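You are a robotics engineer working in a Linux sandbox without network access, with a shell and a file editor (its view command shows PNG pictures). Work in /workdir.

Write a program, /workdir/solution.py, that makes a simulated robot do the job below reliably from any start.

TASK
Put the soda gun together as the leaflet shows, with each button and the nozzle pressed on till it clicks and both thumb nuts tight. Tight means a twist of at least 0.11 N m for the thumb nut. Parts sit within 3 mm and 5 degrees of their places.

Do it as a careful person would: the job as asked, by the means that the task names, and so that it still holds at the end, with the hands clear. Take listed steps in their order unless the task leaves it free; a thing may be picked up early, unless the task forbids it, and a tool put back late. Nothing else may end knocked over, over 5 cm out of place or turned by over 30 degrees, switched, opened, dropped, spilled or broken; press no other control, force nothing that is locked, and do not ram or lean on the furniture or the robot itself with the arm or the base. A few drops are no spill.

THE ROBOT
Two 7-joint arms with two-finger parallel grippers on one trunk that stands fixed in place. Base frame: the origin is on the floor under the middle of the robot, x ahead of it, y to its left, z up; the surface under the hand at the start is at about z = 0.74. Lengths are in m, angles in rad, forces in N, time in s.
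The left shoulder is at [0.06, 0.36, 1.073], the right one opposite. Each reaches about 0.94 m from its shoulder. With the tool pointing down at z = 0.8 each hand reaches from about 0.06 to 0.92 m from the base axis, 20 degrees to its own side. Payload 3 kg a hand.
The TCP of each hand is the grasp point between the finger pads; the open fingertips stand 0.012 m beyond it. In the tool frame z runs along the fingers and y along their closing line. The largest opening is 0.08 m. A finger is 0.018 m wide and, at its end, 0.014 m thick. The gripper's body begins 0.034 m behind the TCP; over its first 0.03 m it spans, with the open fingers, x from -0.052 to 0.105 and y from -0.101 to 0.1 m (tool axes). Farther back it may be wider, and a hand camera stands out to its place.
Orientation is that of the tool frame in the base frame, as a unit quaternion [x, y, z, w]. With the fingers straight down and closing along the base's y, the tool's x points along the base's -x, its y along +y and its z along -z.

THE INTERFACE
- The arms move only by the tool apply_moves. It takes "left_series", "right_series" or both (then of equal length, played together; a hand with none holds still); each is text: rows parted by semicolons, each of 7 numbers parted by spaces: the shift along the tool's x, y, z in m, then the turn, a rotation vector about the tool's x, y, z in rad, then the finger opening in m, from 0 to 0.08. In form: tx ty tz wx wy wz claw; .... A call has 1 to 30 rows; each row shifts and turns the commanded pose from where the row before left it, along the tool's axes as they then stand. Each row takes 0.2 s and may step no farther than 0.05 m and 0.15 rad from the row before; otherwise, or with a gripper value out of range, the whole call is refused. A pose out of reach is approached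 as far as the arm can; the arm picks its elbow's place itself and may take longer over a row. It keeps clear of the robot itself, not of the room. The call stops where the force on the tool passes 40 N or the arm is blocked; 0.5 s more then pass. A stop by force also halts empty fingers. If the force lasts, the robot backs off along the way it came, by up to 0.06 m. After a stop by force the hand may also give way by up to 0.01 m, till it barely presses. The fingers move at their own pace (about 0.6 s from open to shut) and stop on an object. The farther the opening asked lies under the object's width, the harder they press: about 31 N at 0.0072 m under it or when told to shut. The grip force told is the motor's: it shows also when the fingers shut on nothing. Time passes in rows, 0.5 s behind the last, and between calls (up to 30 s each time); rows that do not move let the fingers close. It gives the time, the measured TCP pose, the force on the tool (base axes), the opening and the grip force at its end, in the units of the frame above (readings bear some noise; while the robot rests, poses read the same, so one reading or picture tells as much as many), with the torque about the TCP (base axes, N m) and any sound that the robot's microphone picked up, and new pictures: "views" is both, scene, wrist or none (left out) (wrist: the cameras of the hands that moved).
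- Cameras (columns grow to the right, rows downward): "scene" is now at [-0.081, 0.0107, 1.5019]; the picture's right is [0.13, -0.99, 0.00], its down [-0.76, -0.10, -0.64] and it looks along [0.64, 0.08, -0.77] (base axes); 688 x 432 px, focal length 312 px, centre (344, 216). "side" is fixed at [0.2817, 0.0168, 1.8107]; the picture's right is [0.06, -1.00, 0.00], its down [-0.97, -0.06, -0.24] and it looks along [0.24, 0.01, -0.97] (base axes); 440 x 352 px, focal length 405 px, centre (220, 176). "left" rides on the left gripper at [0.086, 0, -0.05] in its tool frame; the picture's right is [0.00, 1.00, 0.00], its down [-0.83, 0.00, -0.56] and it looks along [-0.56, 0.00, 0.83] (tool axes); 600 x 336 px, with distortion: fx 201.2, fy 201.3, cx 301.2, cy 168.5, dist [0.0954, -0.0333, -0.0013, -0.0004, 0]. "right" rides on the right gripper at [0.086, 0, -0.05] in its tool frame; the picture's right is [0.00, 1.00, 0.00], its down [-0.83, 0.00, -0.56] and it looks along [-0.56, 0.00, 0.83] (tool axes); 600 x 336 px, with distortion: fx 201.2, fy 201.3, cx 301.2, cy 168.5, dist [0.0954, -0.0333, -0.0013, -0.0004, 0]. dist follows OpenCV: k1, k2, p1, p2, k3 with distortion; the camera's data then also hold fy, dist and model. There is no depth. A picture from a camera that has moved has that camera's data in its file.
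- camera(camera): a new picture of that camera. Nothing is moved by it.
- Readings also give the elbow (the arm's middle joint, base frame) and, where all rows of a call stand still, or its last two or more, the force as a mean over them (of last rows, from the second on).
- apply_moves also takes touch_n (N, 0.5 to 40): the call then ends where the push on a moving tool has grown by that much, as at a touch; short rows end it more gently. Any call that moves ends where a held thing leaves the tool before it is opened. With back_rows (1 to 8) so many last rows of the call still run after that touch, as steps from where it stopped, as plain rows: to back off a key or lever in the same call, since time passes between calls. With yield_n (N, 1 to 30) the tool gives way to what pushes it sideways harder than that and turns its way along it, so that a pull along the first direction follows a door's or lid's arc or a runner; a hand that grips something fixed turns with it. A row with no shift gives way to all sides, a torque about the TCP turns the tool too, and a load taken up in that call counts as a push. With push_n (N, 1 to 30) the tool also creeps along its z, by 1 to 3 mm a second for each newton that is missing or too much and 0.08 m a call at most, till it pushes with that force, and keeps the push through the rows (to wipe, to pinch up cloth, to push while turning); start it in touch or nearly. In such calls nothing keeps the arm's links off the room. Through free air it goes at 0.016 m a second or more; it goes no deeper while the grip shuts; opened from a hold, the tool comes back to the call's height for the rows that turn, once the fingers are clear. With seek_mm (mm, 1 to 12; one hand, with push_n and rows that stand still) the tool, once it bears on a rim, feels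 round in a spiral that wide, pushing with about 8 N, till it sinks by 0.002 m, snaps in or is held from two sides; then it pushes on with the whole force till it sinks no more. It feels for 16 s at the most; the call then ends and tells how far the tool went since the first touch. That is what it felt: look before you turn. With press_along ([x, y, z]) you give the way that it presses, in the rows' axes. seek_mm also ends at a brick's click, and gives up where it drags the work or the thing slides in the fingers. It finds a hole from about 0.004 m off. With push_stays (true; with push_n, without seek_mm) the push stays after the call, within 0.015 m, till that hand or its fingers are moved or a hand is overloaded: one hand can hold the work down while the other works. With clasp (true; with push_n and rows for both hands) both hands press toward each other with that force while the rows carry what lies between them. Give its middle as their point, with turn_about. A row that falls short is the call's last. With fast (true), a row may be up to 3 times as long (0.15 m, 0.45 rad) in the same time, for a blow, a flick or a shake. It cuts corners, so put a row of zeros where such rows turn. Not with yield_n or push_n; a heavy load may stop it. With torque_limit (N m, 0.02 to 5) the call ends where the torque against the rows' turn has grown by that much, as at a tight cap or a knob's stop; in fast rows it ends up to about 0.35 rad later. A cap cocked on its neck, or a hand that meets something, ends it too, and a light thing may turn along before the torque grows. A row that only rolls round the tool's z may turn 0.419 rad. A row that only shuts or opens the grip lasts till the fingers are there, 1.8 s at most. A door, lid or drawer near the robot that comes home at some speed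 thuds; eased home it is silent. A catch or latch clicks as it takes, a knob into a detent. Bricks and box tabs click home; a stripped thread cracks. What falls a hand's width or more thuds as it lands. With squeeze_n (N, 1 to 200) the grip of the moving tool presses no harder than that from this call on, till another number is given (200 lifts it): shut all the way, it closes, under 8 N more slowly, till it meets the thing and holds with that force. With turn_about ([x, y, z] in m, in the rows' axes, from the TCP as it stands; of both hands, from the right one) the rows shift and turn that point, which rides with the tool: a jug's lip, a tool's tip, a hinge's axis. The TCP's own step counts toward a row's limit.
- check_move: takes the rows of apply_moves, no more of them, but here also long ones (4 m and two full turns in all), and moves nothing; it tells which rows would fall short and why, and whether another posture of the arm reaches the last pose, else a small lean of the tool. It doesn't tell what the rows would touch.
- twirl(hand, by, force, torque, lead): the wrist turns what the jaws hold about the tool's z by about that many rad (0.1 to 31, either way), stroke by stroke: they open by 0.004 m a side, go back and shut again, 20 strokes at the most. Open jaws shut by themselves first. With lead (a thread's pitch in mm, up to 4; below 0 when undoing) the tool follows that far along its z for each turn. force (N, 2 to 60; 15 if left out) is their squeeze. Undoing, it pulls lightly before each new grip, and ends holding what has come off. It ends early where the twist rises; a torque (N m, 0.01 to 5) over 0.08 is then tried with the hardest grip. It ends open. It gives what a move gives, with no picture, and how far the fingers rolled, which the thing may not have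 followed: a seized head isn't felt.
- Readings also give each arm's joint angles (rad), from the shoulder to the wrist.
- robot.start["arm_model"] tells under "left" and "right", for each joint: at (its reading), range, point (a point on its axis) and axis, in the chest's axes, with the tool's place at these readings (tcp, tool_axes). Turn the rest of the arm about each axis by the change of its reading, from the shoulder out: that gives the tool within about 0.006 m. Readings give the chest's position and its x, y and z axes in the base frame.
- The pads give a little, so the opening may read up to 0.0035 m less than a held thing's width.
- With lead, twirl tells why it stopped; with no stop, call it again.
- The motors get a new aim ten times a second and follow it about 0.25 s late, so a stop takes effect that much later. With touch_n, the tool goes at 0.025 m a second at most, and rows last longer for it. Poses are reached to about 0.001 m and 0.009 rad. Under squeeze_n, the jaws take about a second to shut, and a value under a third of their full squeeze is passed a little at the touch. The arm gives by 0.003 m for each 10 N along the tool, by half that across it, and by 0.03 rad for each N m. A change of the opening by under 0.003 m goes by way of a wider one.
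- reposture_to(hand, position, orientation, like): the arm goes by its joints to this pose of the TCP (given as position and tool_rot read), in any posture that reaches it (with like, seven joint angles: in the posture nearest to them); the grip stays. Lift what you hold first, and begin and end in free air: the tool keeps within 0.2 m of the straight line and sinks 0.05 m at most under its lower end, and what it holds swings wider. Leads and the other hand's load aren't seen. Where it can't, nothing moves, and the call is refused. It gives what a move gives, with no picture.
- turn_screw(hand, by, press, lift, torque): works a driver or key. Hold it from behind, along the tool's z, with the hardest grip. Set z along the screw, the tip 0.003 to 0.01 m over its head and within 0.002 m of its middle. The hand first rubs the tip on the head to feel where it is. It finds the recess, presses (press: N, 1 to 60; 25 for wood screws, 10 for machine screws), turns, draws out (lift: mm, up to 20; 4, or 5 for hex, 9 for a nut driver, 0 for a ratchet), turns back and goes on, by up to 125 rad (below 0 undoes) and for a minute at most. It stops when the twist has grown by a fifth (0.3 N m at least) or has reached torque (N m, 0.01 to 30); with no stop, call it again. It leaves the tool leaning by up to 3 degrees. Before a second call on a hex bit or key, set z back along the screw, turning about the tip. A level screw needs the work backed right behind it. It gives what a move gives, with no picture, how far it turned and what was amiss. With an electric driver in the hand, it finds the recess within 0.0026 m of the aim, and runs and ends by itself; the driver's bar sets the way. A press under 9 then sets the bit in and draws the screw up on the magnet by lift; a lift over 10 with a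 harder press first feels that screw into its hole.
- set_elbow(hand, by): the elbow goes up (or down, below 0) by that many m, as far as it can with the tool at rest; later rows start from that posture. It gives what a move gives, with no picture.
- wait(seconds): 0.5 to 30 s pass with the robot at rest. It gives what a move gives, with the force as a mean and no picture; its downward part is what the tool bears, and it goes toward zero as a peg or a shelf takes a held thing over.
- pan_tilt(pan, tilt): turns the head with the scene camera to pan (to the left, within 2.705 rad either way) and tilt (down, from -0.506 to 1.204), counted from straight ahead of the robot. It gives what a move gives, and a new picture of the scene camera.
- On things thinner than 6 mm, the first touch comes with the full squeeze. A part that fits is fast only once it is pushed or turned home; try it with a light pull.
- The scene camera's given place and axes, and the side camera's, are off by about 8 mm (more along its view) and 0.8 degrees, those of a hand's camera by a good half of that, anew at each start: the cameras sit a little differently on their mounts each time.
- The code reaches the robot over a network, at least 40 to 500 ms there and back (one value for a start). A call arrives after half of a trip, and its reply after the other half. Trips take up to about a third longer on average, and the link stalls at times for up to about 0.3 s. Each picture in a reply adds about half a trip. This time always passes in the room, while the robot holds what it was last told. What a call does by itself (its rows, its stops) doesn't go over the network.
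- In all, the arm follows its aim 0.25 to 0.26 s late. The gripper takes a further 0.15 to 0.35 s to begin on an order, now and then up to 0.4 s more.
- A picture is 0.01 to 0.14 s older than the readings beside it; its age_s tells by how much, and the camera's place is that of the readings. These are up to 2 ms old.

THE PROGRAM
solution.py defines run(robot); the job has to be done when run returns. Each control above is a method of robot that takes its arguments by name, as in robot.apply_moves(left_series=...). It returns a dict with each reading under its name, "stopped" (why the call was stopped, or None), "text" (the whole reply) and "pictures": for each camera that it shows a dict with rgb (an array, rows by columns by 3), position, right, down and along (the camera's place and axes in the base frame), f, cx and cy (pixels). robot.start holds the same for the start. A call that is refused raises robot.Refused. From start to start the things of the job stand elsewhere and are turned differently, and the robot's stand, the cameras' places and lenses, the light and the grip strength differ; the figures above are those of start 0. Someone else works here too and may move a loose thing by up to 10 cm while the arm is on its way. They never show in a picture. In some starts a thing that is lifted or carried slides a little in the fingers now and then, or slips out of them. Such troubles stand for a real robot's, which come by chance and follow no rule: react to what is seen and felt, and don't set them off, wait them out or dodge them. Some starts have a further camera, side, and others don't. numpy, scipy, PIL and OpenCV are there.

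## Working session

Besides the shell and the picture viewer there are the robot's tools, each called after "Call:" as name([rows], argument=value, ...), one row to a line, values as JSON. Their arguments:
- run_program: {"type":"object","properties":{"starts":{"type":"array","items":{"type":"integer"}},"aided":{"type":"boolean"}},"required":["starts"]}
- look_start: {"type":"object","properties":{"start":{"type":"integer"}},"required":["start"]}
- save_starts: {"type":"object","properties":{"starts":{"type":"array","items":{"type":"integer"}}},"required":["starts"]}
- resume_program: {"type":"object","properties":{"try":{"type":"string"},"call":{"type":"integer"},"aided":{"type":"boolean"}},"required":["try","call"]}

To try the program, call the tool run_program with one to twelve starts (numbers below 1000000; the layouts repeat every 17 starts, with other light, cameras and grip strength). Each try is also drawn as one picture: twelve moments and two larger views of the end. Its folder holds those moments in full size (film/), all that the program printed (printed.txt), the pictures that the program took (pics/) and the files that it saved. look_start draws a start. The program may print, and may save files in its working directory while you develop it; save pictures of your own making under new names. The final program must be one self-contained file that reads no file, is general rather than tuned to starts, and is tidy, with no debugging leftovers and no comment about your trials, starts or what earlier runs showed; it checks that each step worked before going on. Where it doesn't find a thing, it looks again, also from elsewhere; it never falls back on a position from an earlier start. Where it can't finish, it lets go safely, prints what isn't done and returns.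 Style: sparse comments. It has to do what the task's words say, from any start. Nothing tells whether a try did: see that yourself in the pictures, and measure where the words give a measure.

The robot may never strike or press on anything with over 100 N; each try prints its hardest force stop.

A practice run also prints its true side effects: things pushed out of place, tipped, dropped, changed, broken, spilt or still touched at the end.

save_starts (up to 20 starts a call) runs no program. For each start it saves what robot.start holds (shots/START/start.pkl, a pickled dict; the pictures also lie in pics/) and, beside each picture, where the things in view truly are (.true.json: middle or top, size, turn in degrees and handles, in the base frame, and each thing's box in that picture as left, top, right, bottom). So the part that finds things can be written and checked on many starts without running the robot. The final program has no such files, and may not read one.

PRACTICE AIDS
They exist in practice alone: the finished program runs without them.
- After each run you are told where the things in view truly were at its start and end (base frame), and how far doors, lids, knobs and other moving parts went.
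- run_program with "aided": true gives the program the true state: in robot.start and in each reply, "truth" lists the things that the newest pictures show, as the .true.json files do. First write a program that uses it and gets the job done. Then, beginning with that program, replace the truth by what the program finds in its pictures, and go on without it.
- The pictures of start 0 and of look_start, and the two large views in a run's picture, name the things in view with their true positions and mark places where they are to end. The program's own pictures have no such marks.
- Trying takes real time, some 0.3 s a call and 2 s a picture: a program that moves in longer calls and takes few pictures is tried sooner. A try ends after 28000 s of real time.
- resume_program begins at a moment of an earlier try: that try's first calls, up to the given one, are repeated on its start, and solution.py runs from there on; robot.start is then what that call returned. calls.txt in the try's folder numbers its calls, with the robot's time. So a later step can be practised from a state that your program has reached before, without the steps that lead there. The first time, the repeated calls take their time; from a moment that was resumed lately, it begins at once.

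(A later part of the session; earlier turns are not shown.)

```bash
cd /workdir; cat dev/p3_find.py dev/p4_arm.py
```

```text
# ---------------------------------------------------------------- finding things

CELL = 0.002


def grid_over(xs, ys):
    return np.dstack(np.meshgrid(np.arange(*xs, CELL), np.arange(*ys, CELL), 0.0, indexing="ij"))


GRID = grid_over((0.26, 1.06), (-0.54, 0.7))
# The height at which a part is looked for, and the yaws to try.
SEARCHES = {"button": (0.01, [0]), "nut": (0.015, [0]),
            "plate": (0.009, np.radians(np.arange(0, 180, 5))), "nozzle": (0.024, np.radians(np.arange(0, 360, 10)))}


def from_above(views, layer, height, grid=GRID):
    """Each view's layer on a level plane over the table, masked where it is not seen."""
    maps = np.ma.masked_all((len(views), *grid.shape[:2]), np.float32)
    for index, view in enumerate(views):
        pixels = view.project(grid + UP * (TABLE + height))
        maps[index] = np.ma.masked_where(sample(view.clear, pixels) < 0.99, sample(view.layer(layer), pixels))
    return maps


def heights_of(things, grid=GRID):
    """How high the things stand over the table, cell by cell."""
    heights = np.zeros(grid.shape[:2], np.float32)
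    for solid in [thing.world(solid) for thing in things for solid in thing.shape.solids + thing.shape.hiding]:
        footprint = np.zeros(heights.shape, np.uint8)
        corners = (solid - grid[0, 0])[:, 1::-1] / CELL * 16
        cv2.fillConvexPoly(footprint, cv2.convexHull(corners.astype(np.int32)), 1, shift=4)
        faces = ConvexHull(solid).equations
        roof, cells = faces[faces[:, 2] > 0.2], footprint > 0
        tops = (-(grid[cells][:, :2] @ roof[:, :2].T + roof[:, 3]) / roof[:, 2]).min(1)
        heights[cells] = np.maximum(heights[cells], tops - TABLE)
    return heights


def height_at(heights, points, grid=GRID):
    cells = np.clip(np.rint((points - grid[0, 0])[..., :2] / CELL), 0, np.array(heights.shape) - 1).astype(int)
    return heights[cells[..., 0], cells[..., 1]]


def distance_to(cells):
    return cv2.distanceTransform(np.uint8(~cells), cv2.DIST_L2, 3) * CELL


def stencil(shape, yaw):
    """Weights that set the shape's footprint against a band around it."""
    half = int(np.linalg.norm(np.vstack(shape.solids)[:, :2], axis=1).max() / CELL) + 7
    inside = np.zeros((2 * half + 1,) * 2, np.uint8)
    for index, solid in enumerate(shape.solids + shape.holes):
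        corners = ((solid @ spin(yaw).T)[:, 1::-1] / CELL + half) * 16
        cv2.fillConvexPoly(inside, cv2.convexHull(corners.astype(np.int32)), int(index < len(shape.solids)), shift=4)
    band = (inside == 0) & (distance_to(inside > 0) <= 0.009)
    return (inside / inside.sum() - band / band.sum()).astype(np.float32)


def peaks(image, shape, yaws, grid=GRID):
    """The places where the shape's footprint stands out in a map, the best first: (score, place, yaw)."""
    best, turns = np.zeros((2, *image.shape), np.float32)
    for yaw in yaws:
        scores = cv2.filter2D(image.astype(np.float32), -1, stencil(shape, yaw))
        turns[scores > best] = yaw
        best = np.maximum(best, scores)
    cells = np.argwhere((best == ndimage.maximum_filter(best, 11)) & (best > 0.15))
    cells = sorted(map(tuple, cells), key=lambda cell: -best[cell])
    return [(best[cell], grid[cell] + UP * TABLE, float(turns[cell])) for cell in cells]


def find_gun(views):
    maps = from_above(views, "grey", 0.047)
    image = maps.min(0).filled(0) * (maps.count(0) > 2)
    best, rating = None, 0.08
    for score, place, yaw in peaks(image, Shape(GUN.solids[:4]), np.radians(np.arange(0, 360, 5)))[:4]:
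        gun = Thing(GUN, place, yaw)
        score *= fit(views, gun, "grey", (10, 8, 6, 4, 3, 2.5))
        if score > rating:
            best, rating = gun, score
    return best


def stance_fits(views, name, place, yaw, others, fallen):
    """The part fitted at about that place: the right way up and, if it may have fallen, in each other stance."""
    kind, colour = kind_of(name), name.split()[-1]
    on_gun = place[2] > TABLE + GUN_TOP / 2
    for shape in STANCES[kind][:None if fallen else 1]:
        turns = [0] if is_round(shape) or kind == "plate" else range(0, 360, 30 if shape.tilt else 180)
        heights = (TABLE, TABLE + ON_REST) if shape is NOZZLE and not on_gun else [place[2]]
        reaches = (4, 2.5, 2, 1.5) if shape.tilt and kind != "plate" else (6, 4, 3, 2, 1.5)
        for turn, height in product(turns, heights):
            thing = Thing(shape, (*place[:2], height), yaw + np.radians(turn))
            thing.p -= spin(thing.yaw) @ (np.vstack(shape.solids).mean(0) * [1, 1, 0])
            fit(views, thing, colour, reaches, others, lifted=on_gun)
            yield thing
            if fallen and (shape is PLATE or shape is NOZZLE):
                thing = Thing(shape, thing.p + UP * 0.008, thing.yaw)
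                fit(views, thing, colour, (12, 9, 6, 4, 3, 2, 1.5), others, propped=True)
                yield thing


def best_stance(views, name, place, yaw, others, fallen):
    best, rating = None, -1.0
    for thing in stance_fits(views, name, place, yaw, others, fallen):
        mark = agreement(views, thing, others) + 0.08 * (thing.shape.tilt == 0) - 0.2 * thing.propped
        near = gap(thing.p, place) < 0.014 + 0.016 * thing.propped and abs(thing.p[2] - place[2]) < 0.03
        if mark > rating and near:
            best, rating = thing, mark
    return best, rating


def find_part(views, name, others, barred, grid=GRID, fallen=False, level=0.0):
    """The best match for a part at that level, by its colour and its outline; None if there is no fair one."""
    colour = name.split()[-1]
    height, yaws = SEARCHES[kind_of(name)]
    maps = from_above(views, colour, level + height, grid)
    image = maps.sum(0).filled(0) / np.maximum(maps.count(0), min(len(views), 3))
    floor = heights_of(others, grid)
    image[floor > level + (0.01 if fallen and (level or colour not in ("white", "plate", "nozzle")) else 0)] = 0
    best, rating = None, 0.06
    places = [peak for peak in peaks(image, STANCES[kind_of(name)][0], yaws, grid) if not height_at(barred, peak[1])]
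    for score, place, yaw in places[:4]:
        if 0.6 * score > rating:
            place[2] += np.clip(height_at(floor, place, grid), level, level + 0.01)
            thing, mark = best_stance(views, name, place, yaw, others, fallen)
            match = score * mark * contrast(views, thing, colour, others) if thing else 0
            if match > rating:
                best, rating = thing, match
    return best


def still_there(view, part, name, others):
    """False if the view should show the part at its place and doesn't."""
    return (len(outline(view, part, others)[0]) < 25 or agreement([view], part, others) > 0.28
            or contrast([view], part, name.split()[-1], others) > 0.05)


def map_leaflets(views, gun):
    """Heights of the leaflets, which lean back from their front edge."""
    paper = from_above(views, "plate", 0.0).mean(0).filled(0) > 0.6
    paper = ndimage.binary_opening(paper & (heights_of([gun]) == 0) & (GRID[..., 0] > 0.6), np.ones((3, 75)))
    return np.minimum(1.4 * CELL * np.cumsum(np.maximum.accumulate(paper, 0), 0), 0.27)


def map_strangers(views, known):
    """Heights of whatever is not bare table, apart from the known cells. Its front edge counts as a low rim."""
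    solid = from_above(views, "wood", 0.03).max(0).filled(1) < 0.6
    solid = ndimage.binary_opening(solid & (distance_to(known) > 0.035), np.ones((3, 3)))
    solid = distance_to(solid) < 0.008
    return np.where(GRID[..., 0] > 0.4, 0.07 * solid, 0.02 * (solid.mean(1, keepdims=True) > 0.2))


# ---------------------------------------------------------------- arms

STILL = np.zeros(6)


class Link:
    """The robot and its newest reply."""

    def __init__(self, robot):
        self.robot, self.reply = robot, robot.start

    def call(self, name, **arguments):
        try:
            self.reply = getattr(self.robot, name)(**arguments)
        except self.robot.Refused as refusal:
            raise Trouble(f"refused: {refusal}") from refusal
        return self.reply


class Arm:
    """One arm, steered from its measured pose."""

    def __init__(self, link, side):
        self.link, self.side = link, side
        self.sign = 1 if side == "left" else -1
        self.shoulder = np.array([0.06, 0.36 * self.sign, 1.073])
        self.rest = Pose(np.array([0.4, 0.39 * self.sign, 1.15]), 0.0)
        self.claw = OPEN
        self.mount = np.zeros(7)
        self.offset, self.skew = np.zeros(3), np.eye(3)

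    def read(self, name):
        return np.array(self.link.reply[f"{self.side}_{name}"], float)

    @property
    def at(self):
        return self.read("position") + self.offset

    @property
    def axes(self):
        return self.skew @ Rotation.from_quat(self.read("tool_rot")).as_matrix()

    @property
    def width(self):
        return float(self.read("gripper_width"))

    @property
    def pose(self):
        axes = self.axes
        wrist_yaw = self.bearing(self.at) + self.sign * self.read("joint angles")[6]
        yaw = wrap(np.arctan2(-axes[1, 0], -axes[0, 0]), wrist_yaw)
        return Pose(self.at, yaw, -np.arcsin(axes[2, 0]), np.arctan2(-axes[2, 1], -axes[2, 2]))

    def bearing(self, p):
        return float(np.arctan2(p[1] - self.shoulder[1], p[0] - self.shoulder[0]))

    def twist(self, pose):
        """About what the last joint reads in that pose; it goes from -3.65 to 2.08."""
        return wrap(self.sign * (pose.yaw - self.bearing(pose.p)), -np.pi / 4)

    def spare_reach(self, pose):
        fingers = pose.axes[:, 2]
        flange = pose.p - 0.207 * fingers - self.shoulder
        along = flange @ fingers
        return 0.719 - np.hypot(along, np.linalg.norm(flange - along * fingers) - 0.088)

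    def within_reach(self, pose, spare=0.02):
        """The pose, drawn toward the shoulder as far as needed."""
        return pose.shifted(heading(self.bearing(pose.p)) * min(self.spare_reach(pose) - spare, 0))

    def strain(self, pose):
        """How awkward the pose is: 1 at a limit of the reach or of the wrist, or by the other arm's rest."""
        spare, twist = self.spare_reach(pose), self.twist(pose)
        outward = pose.axes[:, 2] @ heading(self.bearing(pose.p))
        return (np.interp(spare, (0.002, 0.007, 0.02, 0.06, 0.42, 0.48), (1, 0.3, 0.05, 0, 0, 1))
                + np.interp(twist + 1.5 * pose.pitch * np.sin(twist), (-3.3, -2.6, -0.3, 1.5, 1.9), (1, 0.05, 0, 0.04, 1))
                + np.interp(outward + 1.4 * spare, (0.62, 0.9), (0, 1))
                + np.interp(gap(pose.p, self.rest.p * [1, -1, 1]), (0.27, 0.35, 0.6), (1, 0.15, 0)))

    def way(self, start, goal, step):
        """Poses along a straight line, turning the way that the last joint allows."""
        angles = np.array(start[1:])
        turn = np.array([self.bearing(goal.p) + self.sign * self.twist(goal), goal.pitch, goal.roll]) - angles
        count = int(np.linalg.norm(goal.p - start.p) / step + abs(turn).sum() / 0.14) + 1
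        spare = min(self.spare_reach(start), self.spare_reach(goal), 0.02) - 0.001
        return [self.within_reach(Pose(start.p + share * (goal.p - start.p), *angles + share * turn), spare)
                for share in np.arange(1, count + 1) / count]

    def play(self, rows, **options):
        series = "; ".join(" ".join(f"{v:.5f}" for v in (*row, self.claw)) for row in rows)
        return self.link.call("apply_moves", **{f"{self.side}_series": series}, **options)

    def rows_to(self, goal, step):
        at, axes, rows = self.at, self.axes, []
        for pose in self.way(self.pose, goal, step):
            rows.append([*axes.T @ (pose.p - at), *Rotation.from_matrix(axes.T @ pose.axes).as_rotvec()])
            at, axes = pose.p, pose.axes
        return rows + [STILL]

    def move(self, goal, **options):
        """Goes in a straight line and comes to rest."""
        rows = self.rows_to(goal, 0.04)
        for first in range(0, len(rows), 30):
            self.play(rows[first:first + 30], **options)
            self.check_stop()

    def check_stop(self):
        if self.link.reply["stopped"]:
            raise Trouble(f"the {self.side} arm was stopped: {self.link.reply['stopped']}")

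    def miss(self, goal):
        turn = Rotation.from_matrix(self.axes.T @ goal.axes).magnitude()
        return max(np.linalg.norm(goal.p - self.at), 0.06 * turn)

    def go(self, goal, within=0.006, **options):
        """Moves, and corrects what is left."""
        for _ in range(8 if within < 0.002 else 3):
            if self.miss(goal) < within:
                return
            self.move(goal, **options)
        if self.miss(goal) > within + 0.002:
            raise Trouble(f"the {self.side} arm does not reach {goal.p.round(3)}")

    def straighten(self, goal=None):
        """Goes by the joints to the goal, or stays, with the elbow over the line from shoulder to wrist."""
        pose, like = goal or self.pose, self.read("joint angles")
        like[[0, 2, 4, 6]] = -self.sign * self.bearing(pose.p), 0, 0, self.twist(pose)
        turn = Rotation.from_matrix(self.skew.T @ pose.axes).as_quat()
        try:
            self.link.call("reposture_to", hand=self.side, position=(pose.p - self.offset).tolist(),
                           orientation=turn.tolist(), like=like.tolist())
        except Trouble:
            self.link.call("set_elbow", hand=self.side, by=0.3)
        else:
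            self.check_stop()

    def set_claw(self, opening, **options):
        self.claw = opening
        self.play([STILL] * 3, **options)

    def feel_to(self, goal, force):
        """Goes on till the goal or a touch; tells whether it touched."""
        rows = self.rows_to(goal, 0.01)
        return bool(self.play(rows, touch_n=force)["stopped"])

    def tug(self, way, length):
        """Pulls lightly; tells whether what is held stays fast."""
        fast = self.feel_to(self.pose.shifted(way * length), 5) or -self.read("force") @ way > 4
        self.ease(way)
        return fast

    def push(self, rows, way, force, **options):
        return self.play(rows, push_n=force, press_along=(self.axes.T @ way).round(4).tolist(), **options)

    def press(self, way, force, seek):
        """Feels for the fit, pushes home and eases off again; tells whether something clicked."""
        reply = self.push([STILL] * 3, way, force, seek_mm=seek)
        clicked = "snap" in str(reply.get("heard"))
        self.ease(way)
        return clicked

    def ease(self, way):
        give = 0.00015 * (1 + (way @ self.axes[:, 2]) ** 2)
        for _ in range(5):
            push = -self.read("force") @ way
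            if push > 2.5:
                self.play([[*self.axes.T @ way * (1 - push) * give, 0, 0, 0], STILL, STILL])

    def look(self):
        picture = self.play([STILL], views="wrist")["pictures"].get(self.side)
        if picture is None:
            picture = self.link.robot.camera(camera=self.side)["pictures"][self.side]
        view = View(picture, self.width, self.mount)
        # A picture tells the pose more finely than the readings do.
        self.offset = view.tool_at - self.read("position")
        self.skew = view.tool_axes @ Rotation.from_quat(self.read("tool_rot")).as_matrix().T
        return view
```

```bash
cd /workdir; cat dev/p5_plan.py
```

```text
# ---------------------------------------------------------------- choosing grips

# How a part is held: the TCP's place ahead of and over the part's foot, the hand's lean, its yaws against
# the part's when taking and when putting, and how far it pitches in between.
Hold = namedtuple("Hold", "cost ahead height pitch roll takes puts turn", defaults=(0.0,))
Plan = namedtuple("Plan", "cost arm hold take put target")

NUTS = ["front nut", "rear nut"]
ORDER = [*SEATS, "plate", *NUTS, "nozzle"]
# The width read on a part, and the opening on the way to it.
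GRIPS = {"button": (0.0145, 0.032), "nut": (0.021, 0.038), "plate": (0.0577, OPEN), "nozzle": (0.0304, 0.056)}
PITCHES = (0, 0.1, -0.1, 0.2, -0.2, 0.3, -0.3, 0.4, -0.4, 0.5, -0.5, -0.6, -0.7, -0.85)
LEAN_ON_TABLE = np.array([-0.85, 0.5])
ALL_ROUND = np.radians(np.arange(0, 360, 10))
ASLANT = np.radians(np.arange(45, 360, 90))
ENDWISE = (0, np.pi)


def seat_of(gun, name):
    """The part as it stands when it is home."""
    if name == "nozzle":
        return Thing(NOZZLE, gun.point(95, 0, 31.5), gun.yaw)
    if name == "plate":
        return Thing(PLATE, gun.point(0, 0, 66), gun.yaw)
    if name in SEATS:
        return Thing(BUTTON, gun.point(*SEATS[name], 67.5), gun.yaw)
    return Thing(NUT, gun.point(*STUDS[NUTS.index(name)], 75), gun.yaw)


def holds_to_seat(kind):
    """The holds in which a part that lies the right way can go straight to its seat."""
    if kind == "nozzle":
        return [Hold(0, 0.003, 0.0225, pitch, 0, [np.pi], [np.pi]) for pitch in (0.42, 0.36)]
    if kind == "plate":
        return [Hold(abs(pitch) + 3 * abs(ahead), ahead, 0.015 + 0.009 * abs(pitch), pitch, 0, ENDWISE, ENDWISE)
                for pitch in PITCHES[:7] for ahead in (0, 0.02, -0.02, 0.04, -0.04)]
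    # Over the gun a button is held aslant, between its neighbours.
    height, pitches, puts = (0.0165, PITCHES[:12], ASLANT) if kind == "button" else (0.0225, [0], ALL_ROUND)
    return [Hold(abs(pitch) + 15 * higher, 0, height + higher + 0.004 * abs(pitch), pitch, 0, ALL_ROUND, puts)
            for pitch in pitches for higher in (0, 0.003)]


def tips_below(pitch):
    return FINGERTIP * np.cos(pitch) + 0.009 * abs(np.sin(pitch))


def height_when_tipped(shape, pitch):
    return max(shape.grip + PAD_MIDDLE * np.cos(pitch), tips_below(pitch) + 0.002)


def holds_to_shift(kind, shape):
    """The holds in which a part can be carried off as it lies. A long part is best taken along its length."""
    if kind == "plate":
        return holds_to_seat(kind)
    sides = [(0, ALL_ROUND, ALL_ROUND)]
    if not is_round(shape):
        askew = np.radians([-30, -15, 15, 30, 150, 165, 195, 210]) if kind == "nozzle" else ALL_ROUND
        sides = [(0, [0], [0]), (0, [np.pi], [np.pi]), (0.2, askew, ALL_ROUND)]
    holds = []
    for pitch, roll, ahead, higher in product(PITCHES, (0, 0.2, -0.2), (0, 0.004, -0.004), (0, 0.003, 0.005)):
        upright = {"button": 0.0165, "nut": 0.0195, "nozzle": 0.0225}[kind] + 0.004 * abs(pitch)
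        height = (height_when_tipped(shape, pitch) if shape.tilt else upright) + higher + 0.016 * abs(roll)
        cost = 0.4 * abs(pitch) + abs(roll) + 25 * abs(ahead) + 15 * higher
        holds += [Hold(cost + extra, ahead, height, pitch, roll, takes, puts) for extra, takes, puts in sides]
    return holds


def holds_to_right(shape):
    """The holds that turn a fallen part toward its right way, as far as the hand can pitch."""
    low, high = LEAN_ON_TABLE * min(shape.tilt / np.ptp(LEAN_ON_TABLE), 1)
    return [Hold(0, 0, height_when_tipped(shape, pitch), pitch, 0, ALL_ROUND if is_round(shape) else [yaw],
                 ALL_ROUND, turn) for pitch, yaw, turn in ((low, 0, high - low), (high, np.pi, low - high))]


def holds_to_drag(shape):
    """The shut fingertips on top of a part."""
    top = np.vstack(shape.solids)[:, 2].max()
    return [Hold(0.3 * abs(pitch), 0, top + tips_below(pitch), pitch, 0, [yaw], [yaw])
            for pitch in PITCHES for yaw in ALL_ROUND]


def hand_on(thing, hold, yaw, turn=0.0):
    pose = Pose(thing.p + heading(yaw) * hold.ahead + UP * hold.height, yaw, hold.pitch + turn, hold.roll)
    return pose.shifted(-PAD_MIDDLE * pose.axes[:, 2] * [1, 1, 0])


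def points_near(heights, p, radius=0.28):
    """Points on the tops and sides of what stands around p and is higher than it."""
    distances = np.linalg.norm(GRID[..., :2] - p[:2], axis=2)
    cells = (distances < np.where(heights > 0.03, radius, radius / 2)) & (heights > max(p[2] - TABLE + 0.001, 0))
    feet = cv2.erode(heights, np.ones((3, 3), np.uint8))
    steep = cells & (heights - feet > 0.004) & (distances < 0.16)
    cells[1::2] = cells[:, 1::2] = False
    points = [GRID[cells] + UP * heights[cells, None]]
    for depth in np.arange(0, 0.09, 0.005):
        steep &= heights - depth > feet
        points.append(GRID[steep] + UP * (heights[steep, None] - depth))
    return np.vstack(points) + UP * TABLE


def hand_boxes(opening):
    """The hand as boxes that run on backward: x from and to, half the width, and z of the front."""
    return [(-0.009, 0.009, opening / 2 + 0.014, FINGERTIP), (-0.011, 0.011, opening / 2 + 0.026, -0.01),
            (-0.021, 0.021, 0.103, -0.034), (-0.053, 0, 0.017, -0.044), (0.072, 0.108, 0.017, -0.047),
            (0, 0.08, 0.007, -0.06), (-0.046, 0.046, 0.095, -0.1)]


def clearance(points, pose, opening):
    """The hand's distance from the points, and its body's from the table."""
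    axes = pose.axes
    x, y, z = axes.T @ (points - pose.p).T
    least = 0.05
    for back, front, wide, lead in hand_boxes(opening):
        outside = np.array([np.maximum(back - x, x - front), abs(y) - wide, z - lead]).clip(0)
        least = np.sqrt((outside ** 2).sum(0).min(initial=least ** 2))
        if lead < -0.02:
            lowest = min(axes[2] @ (end, side, lead) for end in (back, front) for side in (wide, -wide))
            least = min(least, max(pose.p[2] + lowest - TABLE, 0))
    return least


def best_pose(arm, poses, points, opening, limit=1.0):
    """The cost of the easiest of the poses, and that pose; a cost of 1 and None if all pass the limit."""
    best = (1.0, None)
    for cost, pose in sorted(((arm.strain(pose), pose) for pose in poses), key=lambda pair: pair[0]):
        if cost < limit:
            cost += np.interp(clearance(points, pose, opening), (0.0005, 0.003, 0.008, 0.025), (1, 0.35, 0.08, 0))
            if cost < limit:
                best, limit = (cost, pose), cost
    return best


def choose_plan(arms, holds, opening, part, around, target, beyond, limit=1.0):
    """The best way for one arm to bring the part to the target; None if all cost more than the limit."""
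    best = None
    for hold, arm in product(sorted(holds, key=lambda hold: hold.cost), arms):
        takes = (hand_on(part, hold, part.yaw + yaw) for yaw in hold.takes)
        puts = (hand_on(target, hold, target.yaw + yaw, hold.turn) for yaw in hold.puts)
        cost, poses = hold.cost, []
        for choices, points in ((takes, around), (puts, beyond)):
            if cost < limit:
                more, pose = best_pose(arm, choices, points, opening, limit - cost)
                cost, poses = cost + more, poses + [pose]
        if cost < limit:
            best, limit = Plan(cost, arm, hold, *poses, target), cost
    return best
```

```bash
cd /workdir; cat dev/p6_bench.py
```

```text
# ---------------------------------------------------------------- the table

TRAVEL_HEIGHT = 0.14
SURVEY = [(0.52, 0.25, -0.5), (0.52, 0.02, -0.5), (0.68, 0.04, -0.3), (0.68, 0.25, -0.4)]


def aloft(pose):
    return pose.shifted(UP * max(TABLE + TRAVEL_HEIGHT - pose.p[2], 0))


def grid_around(p, span):
    return grid_over((p[0] - span, p[0] + span), (p[1] - span, p[1] + span))


class Bench:
    """What is known to stand on the table, and getting about over it."""

    def __init__(self, robot):
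        link = Link(robot)
        self.arms = [Arm(link, "right"), Arm(link, "left")]
        self.gun, self.loose, self.fitted = None, {}, {}
        self.disturbed, self.vacant = set(), []
        self.clutter = np.zeros(GRID.shape[:2], np.float32)

    def things(self, but=None):
        return [self.gun, *self.fitted.values(), *(part for name, part in self.loose.items() if name != but)]

    def heights(self, but=None):
        return np.maximum(self.clutter, heights_of(self.things(but)))

    def travel(self, arm, goal):
        """Takes the other arm out of the way, and this one up, across and down to the goal."""
        for other in self.arms:
            if other is not arm:
                self.park(other)
        self.cross(arm, goal)

    def park(self, arm):
        if arm.miss(arm.rest) > 0.03:
            self.cross(arm, arm.within_reach(aloft(arm.pose).shifted(UP * 0.03), 0.1))
            arm.straighten(arm.rest)
            arm.go(arm.rest)

    def cross(self, arm, goal):
        start, end = aloft(arm.pose), aloft(goal)
        arm.go(start)
        blocked = distance_to(self.clutter > TRAVEL_HEIGHT) < 0.125
        if any(height_at(blocked, pose.p) for pose in arm.way(start, end, 0.02)):
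            edge = GRID[blocked][:, 0].min()
            start, end = (pose.shifted([min(edge - pose.p[0], 0), 0, 0]) for pose in (start, end))
            arm.go(start)
        if abs(arm.twist(end) - arm.twist(start)) > 1.6:
            # A long turn is left to the last joint, or the elbow would swing out with it.
            start = arm.within_reach(Pose(start.p, start.yaw))
            arm.go(start)
            arm.straighten(Pose(start.p, arm.bearing(start.p) + arm.sign * arm.twist(end)))
        arm.go(end)
        if abs(arm.read("joint angles")[2]) > 0.4:
            arm.straighten()
        arm.go(aloft(goal))
        arm.go(goal)

    def look_from(self, arm, poses):
        views = []
        for pose in poses:
            self.travel(arm, arm.within_reach(pose))
            views.append(arm.look())
        return views

    def survey(self, shift=(0, 0)):
        return [view for arm in self.arms for view in self.look_from(arm, [
            Pose(np.array([x + shift[0], (y + shift[1]) * arm.sign, 1.03]), 0, pitch) for x, y, pitch in SURVEY])]

    def circle_gun(self):
        over = self.gun.point(-20, 0, 150)
        return [view for arm in self.arms for view in self.look_from(arm, [
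            Pose(over, arm.bearing(over) + arm.sign * turn, pitch)
            for turn, pitch in ((1.4, 0), (0, 0.25), (-1.2, -0.25), (-2.4, 0))])]

    def learn(self):
        """Finds the gun, uses it to measure how the hand cameras sit, and finds the parts."""
        mounts = [arm.mount for arm in self.arms]
        views = self.survey()
        self.gun = find_gun(views)
        if self.gun is None:
            views = self.survey((-0.06, 0.1))
            self.gun = find_gun(views)
        if self.gun is None:
            raise Trouble("the gun is not in sight")
        fit(views, self.gun, "grey", (5, 4, 3, 2, 2, 1.5), mounts=mounts)
        self.clutter = map_leaflets(views, self.gun)
        views += self.circle_gun()
        if fit(views, self.gun, "grey", (6, 4, 3, 2, 2, 1.5, 1.5), mounts=mounts) < 0.6:
            raise Trouble("the gun can't be measured")
        self.clutter = map_leaflets(views, self.gun)
        for name in ("nozzle", "plate", *SEATS, *NUTS):
            self.locate(name, views)
        nuts = [name for name in NUTS if name in self.loose]
        self.loose.update(zip(nuts, sorted(map(self.loose.get, nuts), key=lambda nut: -self.gun.local(nut.p)[0])))
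        self.clutter = np.maximum(self.clutter, map_strangers(views, self.heights() > 0))

    def locate(self, name, views, grid=GRID, level=0.0):
        """Notes where the views show the part; tells whether they do."""
        barred = self.clutter > 0.015
        for place in self.vacant:
            barred |= np.linalg.norm(GRID[..., :2] - place[:2], axis=2) < 0.02
        part = find_part(views, name, self.things(name), barred, grid, name in self.disturbed, level)
        if part is None:
            return False
        self.loose[name] = part
        if name == "nozzle" and part.p[2] > TABLE + 0.005:
            self.clutter = np.maximum(self.clutter, heights_of([Thing(NOZZLE_REST, part.p, part.yaw)]))
        return True

    def search(self, name):
        """Looks the table over again, then the top of the gun, then the table from other places."""
        self.disturbed.add(name)
        views = self.survey()
        if not self.locate(name, views):
            close = self.circle_gun()
            if not (self.locate(name, close, grid_around(self.gun.p, 0.1), GUN_TOP)
                    or self.locate(name, close, grid_around(self.gun.p, 0.25))
                    or self.locate(name, self.survey((-0.06, 0.1)))):
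                raise Trouble("it is not in sight")

    def viewpoints(self, arm, p, yaw):
        """Two poses that show the place from different sides, without glare and out of the hand's shadow."""
        heights, points, choices = self.heights(), points_near(self.clutter, p, 0.3), []
        for way in arm.bearing(p) + arm.sign * np.arange(-2.6, 1.5, 0.4):
            for side in (0.1, -0.1):
                wanted = aloft(Pose(p + spin(way) @ (0.065, side, 0.12), way, -0.25))
                pose = arm.within_reach(wanted)
                eye = pose.p + pose.axes @ CAMERA_AT
                rays = np.linspace(p + ring(10, 12)[::5], eye, 60)
                hidden = (height_at(heights, rays) > rays[..., 2] - TABLE).any(0).mean()
                cost = (5 * hidden + 30 * gap(pose.p, wanted.p) + 5 * arm.strain(pose)
                        + 10 * (clearance(points, pose, OPEN) < 0.02) + 0.3 * abs(wrap(way - yaw)))
                choices.append((cost, eye, pose))
        _, eye, last = min(choices, key=lambda choice: choice[0])
        return min(choices, key=lambda choice: choice[0] + 25 * max(0.14 - gap(choice[1], eye), 0))[2], last

    def sight(self, name, arm, yaw):
        """Looks at the part from close by; tells whether it is still about there."""
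        place = self.loose.pop(name).p
        level = GUN_TOP if place[2] > TABLE + GUN_TOP / 2 else 0.0
        views = self.look_from(arm, self.viewpoints(arm, place, yaw))
        spans = (0.1 if name in ("plate", "nozzle") else 0.03, 0.2)
        if any(self.locate(name, views, grid_around(place, span), level) for span in spans):
            return True
        self.vacant.append(place)
        return False

    def free_spot(self, name, shape):
        """The shape as it would stand at a roomy place that both arms reach."""
        room = distance_to(self.heights(name) > 0)
        spots = grid_over((0.44, 0.6), (-0.25, 0.25)).reshape(-1, 3) + UP * TABLE
        worth = height_at(room, spots).clip(0, 0.09 if name == "plate" else 0.06) - 0.05 * abs(spots[:, 1])
        return Thing(shape, spots[(worth + 0.02 * spots[:, 0]).argmax()], self.gun.yaw)
```

```bash
cd /workdir; cat dev/p7_job.py
```

```text
# ---------------------------------------------------------------- the job

OVER_BUTTONS = TABLE + 0.0885 + FINGERTIP
THREAD = 33  # rad that a nut turns at the least
DRAG = (0.01, 0.03, 0.06)


def is_home(plan):
    return gap(plan.take.p, plan.put.p) < 0.003


class Job(Bench):
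    def __init__(self, robot):
        super().__init__(robot)
        self.held = None

    def plan_for(self, name, shifted):
        """A plan that seats the part, rights it, or shifts it to a handier place; and whether it seats it."""
        kind, part, heights = kind_of(name), self.loose[name], self.heights(name)

        def plan(holds, target, target_heights, limit=1.0):
            return choose_plan(self.arms, holds, GRIPS[kind][1], part, points_near(heights, part.p),
                               target, points_near(target_heights, target.p * [1, 1, 0]), limit)

        if part.shape.tilt:
            best = plan(holds_to_right(part.shape), self.free_spot(name, STANCES[kind][0]), heights)
        else:
            beside_gun = np.where(heights_of([self.gun, *self.fitted.values()]) > 0, 0, heights)
            best = plan(holds_to_seat(kind), seat_of(self.gun, name), beside_gun)
        limit = 1.0 if best is None else 0.0 if shifted else best.cost - (0.6 if part.shape.tilt else 0.3)
        shift = plan(holds_to_shift(kind, part.shape), self.free_spot(name, part.shape), heights, limit)
        return shift or best, not shift and not part.shape.tilt

    def fetch(self, name):
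        """Takes the part in such a way that it can go straight to its seat."""
        doubted = shifted = False
        self.vacant = []
        for _ in range(12):
            if name not in self.loose:
                self.search(name)
            before = self.loose[name]
            plan, seating = self.plan_for(name, shifted)
            arm = plan.arm if plan else self.arms[int(before.p[1] > 0)]
            arm.claw = GRIPS[kind_of(name)][1]
            if not self.sight(name, arm, plan.take.yaw if plan else 0.0):
                continue
            part = self.loose[name]
            turn = 0.0 if is_round(part.shape) else wrap(part.yaw - before.yaw)
            turn = wrap(2 * turn) / 2 if name == "plate" else turn
            if part.shape is not before.shape or gap(part.p, before.p) > 0.004 or abs(turn) > 0.15:
                continue
            if not plan:
                self.drag(name)
                continue
            plan = plan._replace(take=hand_on(part, plan.hold, plan.take.yaw + turn))
            if not self.approach(name, plan) and not doubted:
                doubted = True
                self.disturbed.add(name)
                continue
            self.grasp(name, plan)
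            if seating:
                return plan
            self.set_down(plan.put, plan.target)
            shifted = True
        raise Trouble("it can't be fetched")

    def drag(self, name):
        """Draws a part that no hand can grip toward the open, with the shut fingers pressed on it."""
        part, heights = self.loose[name], self.heights(name)
        room, around = distance_to(heights > 0.015), points_near(heights, part.p)
        way = max(map(heading, ALL_ROUND), key=lambda way: height_at(room, part.p + np.outer(DRAG, way)).sum())
        target = Thing(part.shape, part.p + way * DRAG[-1], part.yaw)
        plan = choose_plan(self.arms, holds_to_drag(part.shape), SHUT, part, around, target, around)
        if not plan:
            raise Trouble("no hand can get at it")
        arm = plan.arm
        arm.claw = SHUT
        self.travel(arm, plan.take.shifted(UP * 0.08))
        arm.go(plan.take.shifted(UP * 0.03), 0.001, touch_n=8)
        arm.feel_to(plan.take.shifted(-UP * 0.005), 3)
        arm.push(arm.rows_to(arm.pose.shifted(way * DRAG[-1]), 0.004), -UP, 4)
        self.loose[name] = target
        self.disturbed.add(name)

    def approach(self, name, plan):
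        """Brings the open hand just over the part; tells whether the part is still there."""
        self.travel(plan.arm, plan.take.shifted(UP * 0.08))
        plan.arm.go(plan.take.shifted(UP * 0.03), 0.001, touch_n=8)
        return still_there(plan.arm.look(), self.loose[name], name, self.things(name))

    def grasp(self, name, plan):
        width, opening = GRIPS[kind_of(name)]
        plan.arm.go(plan.take, 0.001, touch_n=8)
        # Fingers that lean sideways would wedge the part against the table if they squeezed hard.
        plan.arm.set_claw(SHUT, squeeze_n=7 if plan.hold.roll else 200)
        self.held = name, plan
        if abs(plan.arm.width - width) > (0.005 if self.loose[name].shape.tilt or plan.hold.roll else 0.0015):
            self.let_go(opening)
            raise Trouble("the fingers did not close on it as they should")
        del self.loose[name]
        # Drawn back along the fingers, a fallen part comes out from under an edge.
        if name in self.disturbed and not is_home(plan) and plan.arm.tug(-plan.take.axes[:, 2], 0.02):
            self.let_go(opening)
            raise Trouble("it is caught")

    def bring_over(self, pose):
        arm = self.held[1].arm
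        self.travel(arm, pose)
        if arm.width < 0.008:
            raise Trouble("it has slipped out")

    def let_go(self, opening):
        arm = self.held[1].arm
        arm.set_claw(opening)
        self.held = None
        arm.move(arm.pose.shifted(UP * 0.04))

    def set_down(self, pose, spot):
        name, plan = self.held
        self.bring_over(pose.shifted(UP * 0.025))
        plan.arm.feel_to(pose.shifted(-UP * 0.015), 4)
        plan.arm.ease(-UP)
        self.loose[name] = spot
        self.disturbed.add(name)
        self.let_go(GRIPS[kind_of(name)][1])

    def unload(self):
        """Puts down what a failed step has left in the hand."""
        if self.held:
            name, plan = self.held
            plan.arm.set_claw(SHUT)
            if plan.arm.width > 0.008 and plan.arm.tug(UP, 0.005):
                self.let_go(GRIPS[kind_of(name)][1])
            elif plan.arm.width > 0.008:
                spot = self.free_spot(name, plan.target.shape)
                poses = [hand_on(spot, plan.hold, yaw, plan.hold.turn) for yaw in ALL_ROUND]
                around = points_near(self.heights(name), spot.p)
                self.set_down(best_pose(plan.arm, poses, around, GRIPS[kind_of(name)][1])[1] or poses[0], spot)
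            self.held = None

    def click_on(self, plan, way, depth, forces):
        """From that far before the seat, presses the held part on till it clicks."""
        before = plan.put.shifted(-way * depth)
        plan.arm.go(before.shifted(-way * 0.007), 0.001, touch_n=8)
        plan.arm.go(before, 0.0007, touch_n=8)
        if not any(plan.arm.press(way, force, 4) for force in forces):
            plan.arm.move(before.shifted(-way * 0.007))
            raise Trouble("it did not click")

    def mount_button(self, plan):
        self.bring_over(plan.put.shifted(UP * 0.03))
        self.click_on(plan, -UP, 0.0115, (20, 26, 26))
        self.let_go(0.022)

    def mount_plate(self, plan):
        arm, seat = plan.arm, plan.target
        self.bring_over(plan.put.shifted(UP * 0.05))
        view = arm.look()
        plate = Thing(PLATE, seat.p + arm.at - plan.put.p, seat.yaw + wrap(arm.pose.yaw - plan.put.yaw))
        if fit([view], plate, "plate", (6, 4, 3, 2, 1.5), lifted=True) < 0.5:
            raise Trouble("it has slipped in the fingers")
        put = Pose(seat.world(plate.local(arm.at)), arm.pose.yaw + seat.yaw - plate.yaw, plan.hold.pitch)
        arm.go(put.shifted(UP * 0.022), 0.0006, touch_n=6)
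        arm.feel_to(put.shifted(-UP * 0.002), 5)
        if arm.at[2] > put.p[2] + 0.0015:
            arm.press(-UP, 10, 3)
        arm.ease(-UP)
        if arm.at[2] > put.p[2] + 0.002:
            raise Trouble("it does not go down over the buttons")
        self.let_go(0.072)

    def mount_nut(self, plan):
        arm = plan.arm
        if not is_home(plan):
            self.bring_over(plan.put.shifted(UP * 0.03))
            arm.go(plan.put.shifted(UP * 0.011), 0.0006, touch_n=6)
        for _ in range(3):
            arm.press(-UP, 8, 3)
            if arm.tug(UP, 0.004):
                break
        else:
            raise Trouble("it does not go onto the stud")
        if not self.turn_down(arm):
            for _ in range(2):
                if arm.link.call("twirl", hand=arm.side, by=-31, force=15, lead=-0.8)["stopped"]:
                    break
            raise Trouble("it does not turn down tight")
        # A slow turn with the hardest grip takes the twist safely past the mark.
        arm.set_claw(SHUT, squeeze_n=200)
        arm.play([[0, 0, 0, 0, 0, 0.012]] * 25, torque_limit=0.4)
        self.let_go(GRIPS["nut"][1])

    def turn_down(self, arm):
        """Twirls the nut down its thread; tells whether it then stands the twist twice."""
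        rolled, stood = 0.0, False
        for _ in range(9):
            reply = arm.link.call("twirl", hand=arm.side, by=13, force=15, torque=0.125, lead=0.8)
            # The hand sinks with the nut, and its fingertips would catch on the buttons.
            arm.claw = GRIPS["nut"][1]
            arm.go(arm.pose.shifted(UP * (OVER_BUTTONS - arm.at[2])), 0.001)
            rolled += reply["fingers rolled"]
            stands = "torque asked for" in str(reply["stopped"])
            if stood and stands and reply["fingers rolled"] < 0.5 and rolled > THREAD:
                return True
            stood = stands
        return False

    def mount_nozzle(self, plan):
        way = -heading(self.gun.yaw)
        self.bring_over(plan.put.shifted(UP * 0.06 - way * 0.025))
        self.click_on(plan, way, 0.018, (26, 30, 30))
        self.let_go(GRIPS["nozzle"][1])

    def assemble(self):
        self.learn()
        for name in ORDER:
            for _ in range(6):
                try:
                    self.unload()
                    getattr(self, "mount_" + kind_of(name))(self.fetch(name))
                    self.fitted[name] = seat_of(self.gun, name)
                    break
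                except Trouble as trouble:
                    print(f"{name}: {trouble}")
                    self.disturbed.add(name)
            else:
                raise Trouble(f"the {name} can't be fitted")

    def retire(self):
        self.unload()
        for arm in self.arms:
            self.park(arm)


def run(robot):
    job = Job(robot)
    for step in (job.assemble, job.retire, job.retire):
        try:
            step()
        except Trouble as trouble:
            print(f"Stopped: {trouble}")
    left = [name for name in ORDER if name not in job.fitted]
    print("Not done: " + ", ".join(left) if left else "The soda gun is assembled.")
```

```bash
cd /workdir; cat dev/build.sh dev/dbg.py dev/e16.py dev/e17.py dev/t40.py; ls; ls runs 2>/dev/null | tail -40
```

```text
#!/bin/sh
cd /workdir; cat dev/p[0-9]_*.py > solution.py
[ -n "$1" ] && cat dev/dbg.py >> solution.py
[ -n "$2" ] && cat dev/$2 >> solution.py
python3 -m py_compile solution.py && wc -l solution.py


# ======== development only
import pickle, time, traceback
_LOG = open('log.txt', 'w'); _VIEWS = []; _T = {}
def _log(*a): print(*a, file=_LOG, flush=True)
def _r(v, k=1000): return (np.asarray(v, float) * k).round(1).tolist()
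_call = Link.call
def _logged(self, name, **a):
    r = _call(self, name, **a)
    self.n = getattr(self, 'n', 0) + 1
    side = a.get('hand') or ('left' if 'left_series' in a else 'right')
    ex = {k: v for k, v in a.items() if 'series' not in k and k not in ('hand', 'position', 'orientation', 'like', 'press_along')}
    ser = a.get(side + '_series', '')
    more = {k: r[k] for k in r if k in ('heard', 'fingers rolled', 'strokes') or 'first touch' in k}
    _log(f"#{self.n} t{r['time']:.0f} {side[0]} {name[:5]} {ser.count(';') + 1} {ex or ''} p{_r(np.array(r[side + '_position']) - UP * TABLE)} F{_r(r[side + '_force'], 1)} w{r[side + '_gripper_width'] * 1000:.1f} g{r[side + '_gripper_force']:.0f} m{r[side + '_moment'][2]} j{r[side + '_joint angles'][2]:.1f} e{r[side + '_elbow'][1]:.2f} {more or ''} {(r['stopped'] or '').split('; the commanded')[0][-70:]}")
    if 'truth' in r and r.get('pictures'):
        for t in r['truth']:
            if any(k in t['name'] for k in ('button', 'nut', 'nozzle')):
                key = (t['name'], *np.round(t['centre'], 3), t['tilt'] + (t['yaw'] * 3 if 'nut' in t['name'] else 0))
                if not any(k[0] == key[0] and np.abs(np.subtract(k[1:4], key[1:4])).max() < .0015 and abs(k[4] - key[4]) < 2 for k in _T):
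                    _T[key] = 1; _log('   truth', t['name'], t['centre'], 'tilt', t['tilt'], 'yaw', t['yaw'])
    return r
Link.call = _logged
_look = Arm.look
def _looked(self):
    v = _look(self)
    _VIEWS.append(dict(n=self.link.n, side=self.side, pic=self.link.reply['pictures'][self.side], width=self.width, truth=self.link.reply.get('truth')))
    return v
Arm.look = _looked
def _wrap(cls, name, show=lambda self, a, r: ''):
    f = getattr(cls, name)
    def g(self, *a):
        _log('>>', name, *[x for x in a if isinstance(x, str)])
        try:
            r = f(self, *a)
        except Trouble as e:
            _log('!!', name, e); raise
        s = show(self, a, r)
        if s: _log('<<', name, s)
        return r
    setattr(cls, name, g)
_pl = lambda p: p and f"cost {p.cost:.2f} {p.arm.side} {tuple(round(float(x), 4) for x in (*p.hold[1:5], p.hold.turn))} take {_r(p.take.p - UP * TABLE)} {p.take.yaw:.2f} put {_r(p.put.p - UP * TABLE)} {p.put.yaw:.2f}"
_th = lambda t: f"{_r(t.p - UP * TABLE)} yaw {np.degrees(wrap(t.yaw)):.0f} tilt {np.degrees(t.shape.tilt):.0f}"
_wrap(Job, 'learn', lambda s, a, r: f"gun {_r(s.gun.p)} {np.degrees(s.gun.yaw):.2f} mounts {[_r(x.mount) for x in s.arms]}" + str({n: _r(p.p[:2]) for n, p in s.loose.items()}))
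_wrap(Job, 'plan_for', lambda s, a, r: f"{a[0]} {_pl(r[0])} direct {r[1]}")
_wrap(Job, 'sight', lambda s, a, r: f"{r} {_th(s.loose[a[0]]) if r else ''}")
_wrap(Job, 'search', lambda s, a, r: _th(s.loose[a[0]]))
_wrap(Job, 'approach', lambda s, a, r: f'{a[0]} {r}')
for _n in dir(Job):
    if _n.startswith('mount_') or _n in ('grasp', 'set_down'): _wrap(Job, _n)
_fit = fit
def fit(views, thing, *a, **k):
    p0, y0 = thing.p.copy(), thing.yaw
    r = _fit(views, thing, *a, **k)
    if k and k.get('lifted') and len(views) == 1: _log('   fit', a[0], f'{r:.2f}', _r(thing.p - p0), f'{np.degrees(thing.yaw - y0):.2f}')
    return r
_init = Job.__init__
def _inited(self, robot):
    _init(self, robot); _T2.append(self)
_T2 = []
Job.__init__ = _inited
_run = run
def run(robot):
    try:
        _run(robot)
    finally:
        j = _T2[0]
        pickle.dump(dict(views=_VIEWS, gun=j.gun and (j.gun.p, j.gun.yaw), mounts={a.side: a.mount for a in j.arms}, clutter=j.clutter.astype(np.float16)), open('views.pkl', 'wb'))
        if j.gun: print('gun', _r(j.gun.p[:2]), round(np.degrees(j.gun.yaw), 2), 'cpu', round(time.process_time()))


# stress harness: lets parts go near their seats
_rng = np.random.default_rng()
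_DROPS = {str(n): 2 for n in [*_rng.choice(list(SEATS), 2, replace=False), "plate", "front nut", "nozzle"]}
_DROPS["rear nut"] = 1
_FROM = {}
_bring = Job.bring_over
def _dropping(self, pose):
    name, plan = self.held
    if not _DROPS.get(name):
        return _bring(self, pose)
    _DROPS[name] -= 1
    arm, seat = plan.arm, seat_of(self.gun, name).p + (heading(self.gun.yaw) * 0.025 if name == "nozzle" else 0)
    way = _FROM.setdefault(name, (seat - arm.at) * [1, 1, 0] / gap(seat, arm.at))
    d = _rng.uniform(0.01, 0.11)
    now = arm.pose
    start = aloft(now._replace(p=(seat - way * (d + 0.04)) * [1, 1, 0]))
    if arm.strain(start) > .5:
        start = start._replace(yaw=arm.bearing(start.p) - arm.sign * 0.7, pitch=0.0, roll=0.0)
    _bring(self, arm.within_reach(start))
    step = arm.axes.T @ way * 0.04
    rows = [(step, SHUT), (step, GRIPS[kind_of(name)][1]), (step * min(d / .04, 1), GRIPS[kind_of(name)][1])] + [(step * 0, GRIPS[kind_of(name)][1])] * 5
    arm.link.call("apply_moves", **{f"{arm.side}_series": "; ".join(" ".join(f"{v:.5f}" for v in (*s, 0, 0, 0, c)) for s, c in rows)})
    _log(f"DROP {name} d {d:.3f} way {way.round(2)}")
    self.dropped = True
    raise Trouble("test drop")
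Job.bring_over = _dropping
def _assemble(self):
    self.learn()
    for name in ORDER:
        fails = 0
        while fails < 3:
            self.dropped = False
            try:
                self.unload()
                getattr(self, "mount_" + kind_of(name))(self.fetch(name))
                self.fitted[name] = seat_of(self.gun, name)
                break
            except Trouble as trouble:
                _log('!! attempt', name, trouble)
                if not self.dropped: print(f"{name}: {str(trouble)[:70]}")
                self.disturbed.add(name)
                fails = 0 if self.dropped else fails + 1
        else:
            print("LOST", name); _log("LOST", name)
Job.assemble = _assemble

def run(robot):
    link = Link(robot)
    arm = Arm(link, "left"); arm.claw = 0.0
    print(arm.read("joint angles"), arm.at, robot.start["arm_model"]["left"]["range"] if "arm_model" in robot.start else '')
    goal = arm.within_reach(aloft(arm.pose).shifted(UP * 0.03), 0.1)
    arm.move(goal); print(link.reply["text"][:300]); print(arm.read("joint angles"), arm.at)
    arm.straighten(goal); print(link.reply["text"][:200]); print(arm.read("joint angles"), arm.at, goal)
    r = arm.play([STILL], views="wrist"); print([(t['name'], t['centre'], t['tilt']) for t in r['truth'] if 'plate' in t['name']])
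"""plate / nozzle fits in the stress run, against the truth"""
from data import *
import time
S=load(); globals().update(S)
name=sys.argv[1]
for run in sys.argv[2:]:
    D=run_views(run); gun=Thing(GUN,*D['gun']); L=open(glob.glob(f'/workdir/runs/{run}*/log.txt')[0]).read().split('\n')
    groups=[]; cur=None
    for l in L:
        if l.startswith('>> sight '+name) or l.startswith('>> search '+name): cur=[l[3:9]]; groups.append(cur)
        elif l.startswith('>>') or l.startswith('!!') or l.startswith('<<'): cur=None
        elif cur and "'views'" in l: cur.append(int(l.split()[0][1:]))
    seen=set()
    for g in groups:
        for ns in ([g[1:]] if g[0]=='sight ' else [g[1:9],g[9:17]]):
            if not ns: continue
            es=[view_at(S,D,n) for n in ns]; vs=[v for v,e in es]
            T=[t for v,e in es for t in e['truth'] or [] if t['name'].endswith(name)]
            if not T: continue
            T=T[-1]; key=(g[0],len(ns),ns[0]-g[1]>0,*np.round(T['centre'],2))
            if key in seen: continue
            seen.add(key)
            others=[gun]+[seat_of(gun,n) for n in ORDER[:ORDER.index(name)]]
            c=np.array(T['centre']); grid=grid_around(c,.1); t0=time.time()
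            h,yaws=SEARCHES[name]; maps=from_above(vs,name,h,grid)
            image = maps.sum(0).filled(0) / np.maximum(maps.count(0), min(len(vs), 3)); image[heights_of(others,grid)>0]=0
            pk=peaks(image,STANCES[name][0],yaws,grid)
            line=f"{run[-2:]} {g[0]}{len(ns)} #{ns[0]} tilt {T['tilt']} z {c[2]-.74:.3f} "
            if pk:
                score,place,yaw=pk[0]; line+=f'peak {score:.2f} off {gap(place,c)*1000:.0f} |'
                for t in stance_fits(vs,name,place,yaw,others,True):
                    if not (name=='nozzle' and t.shape.tilt): line+=f" {agreement(vs,t,others):.2f}"+(f"({np.degrees(np.arccos(t.lean[2,2])):.0f}d z{(t.p[2]-.74)*1000:.0f} o{gap(t.p,c)*1000:.0f})" if t.propped else '')
            r=find_part(vs,name,others,np.zeros(GRID.shape[:2],bool),grid,True)
            print(line,'=>',r and (f"tilt {np.degrees(r.shape.tilt):.0f} {'propped' if r.propped else ''} off {gap(r.p,c)*1000:.1f} c {contrast(vs,r,name,others):.2f}"),flush=True)
__pycache__
dev
pics
runs
shots
solution.py
start0
v
020_start38
020_start39
020_start40
020_start41
020_start44
020_start45
020_start47
020_start48
020_start49
020_start50
021_start47
022_start47
023_start47
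024_start53
024_start54
024_start56
024_start57
024_start59
024_start61
024_start64
024_start65
025_start53
026_start68
026_start70
026_start71
026_start72
026_start73
026_start74
026_start76
026_start77
026_start79
026_start80
026_start81
026_start84
027_start17
027_start20
027_start21
027_start23
027_start26
028_start20
```

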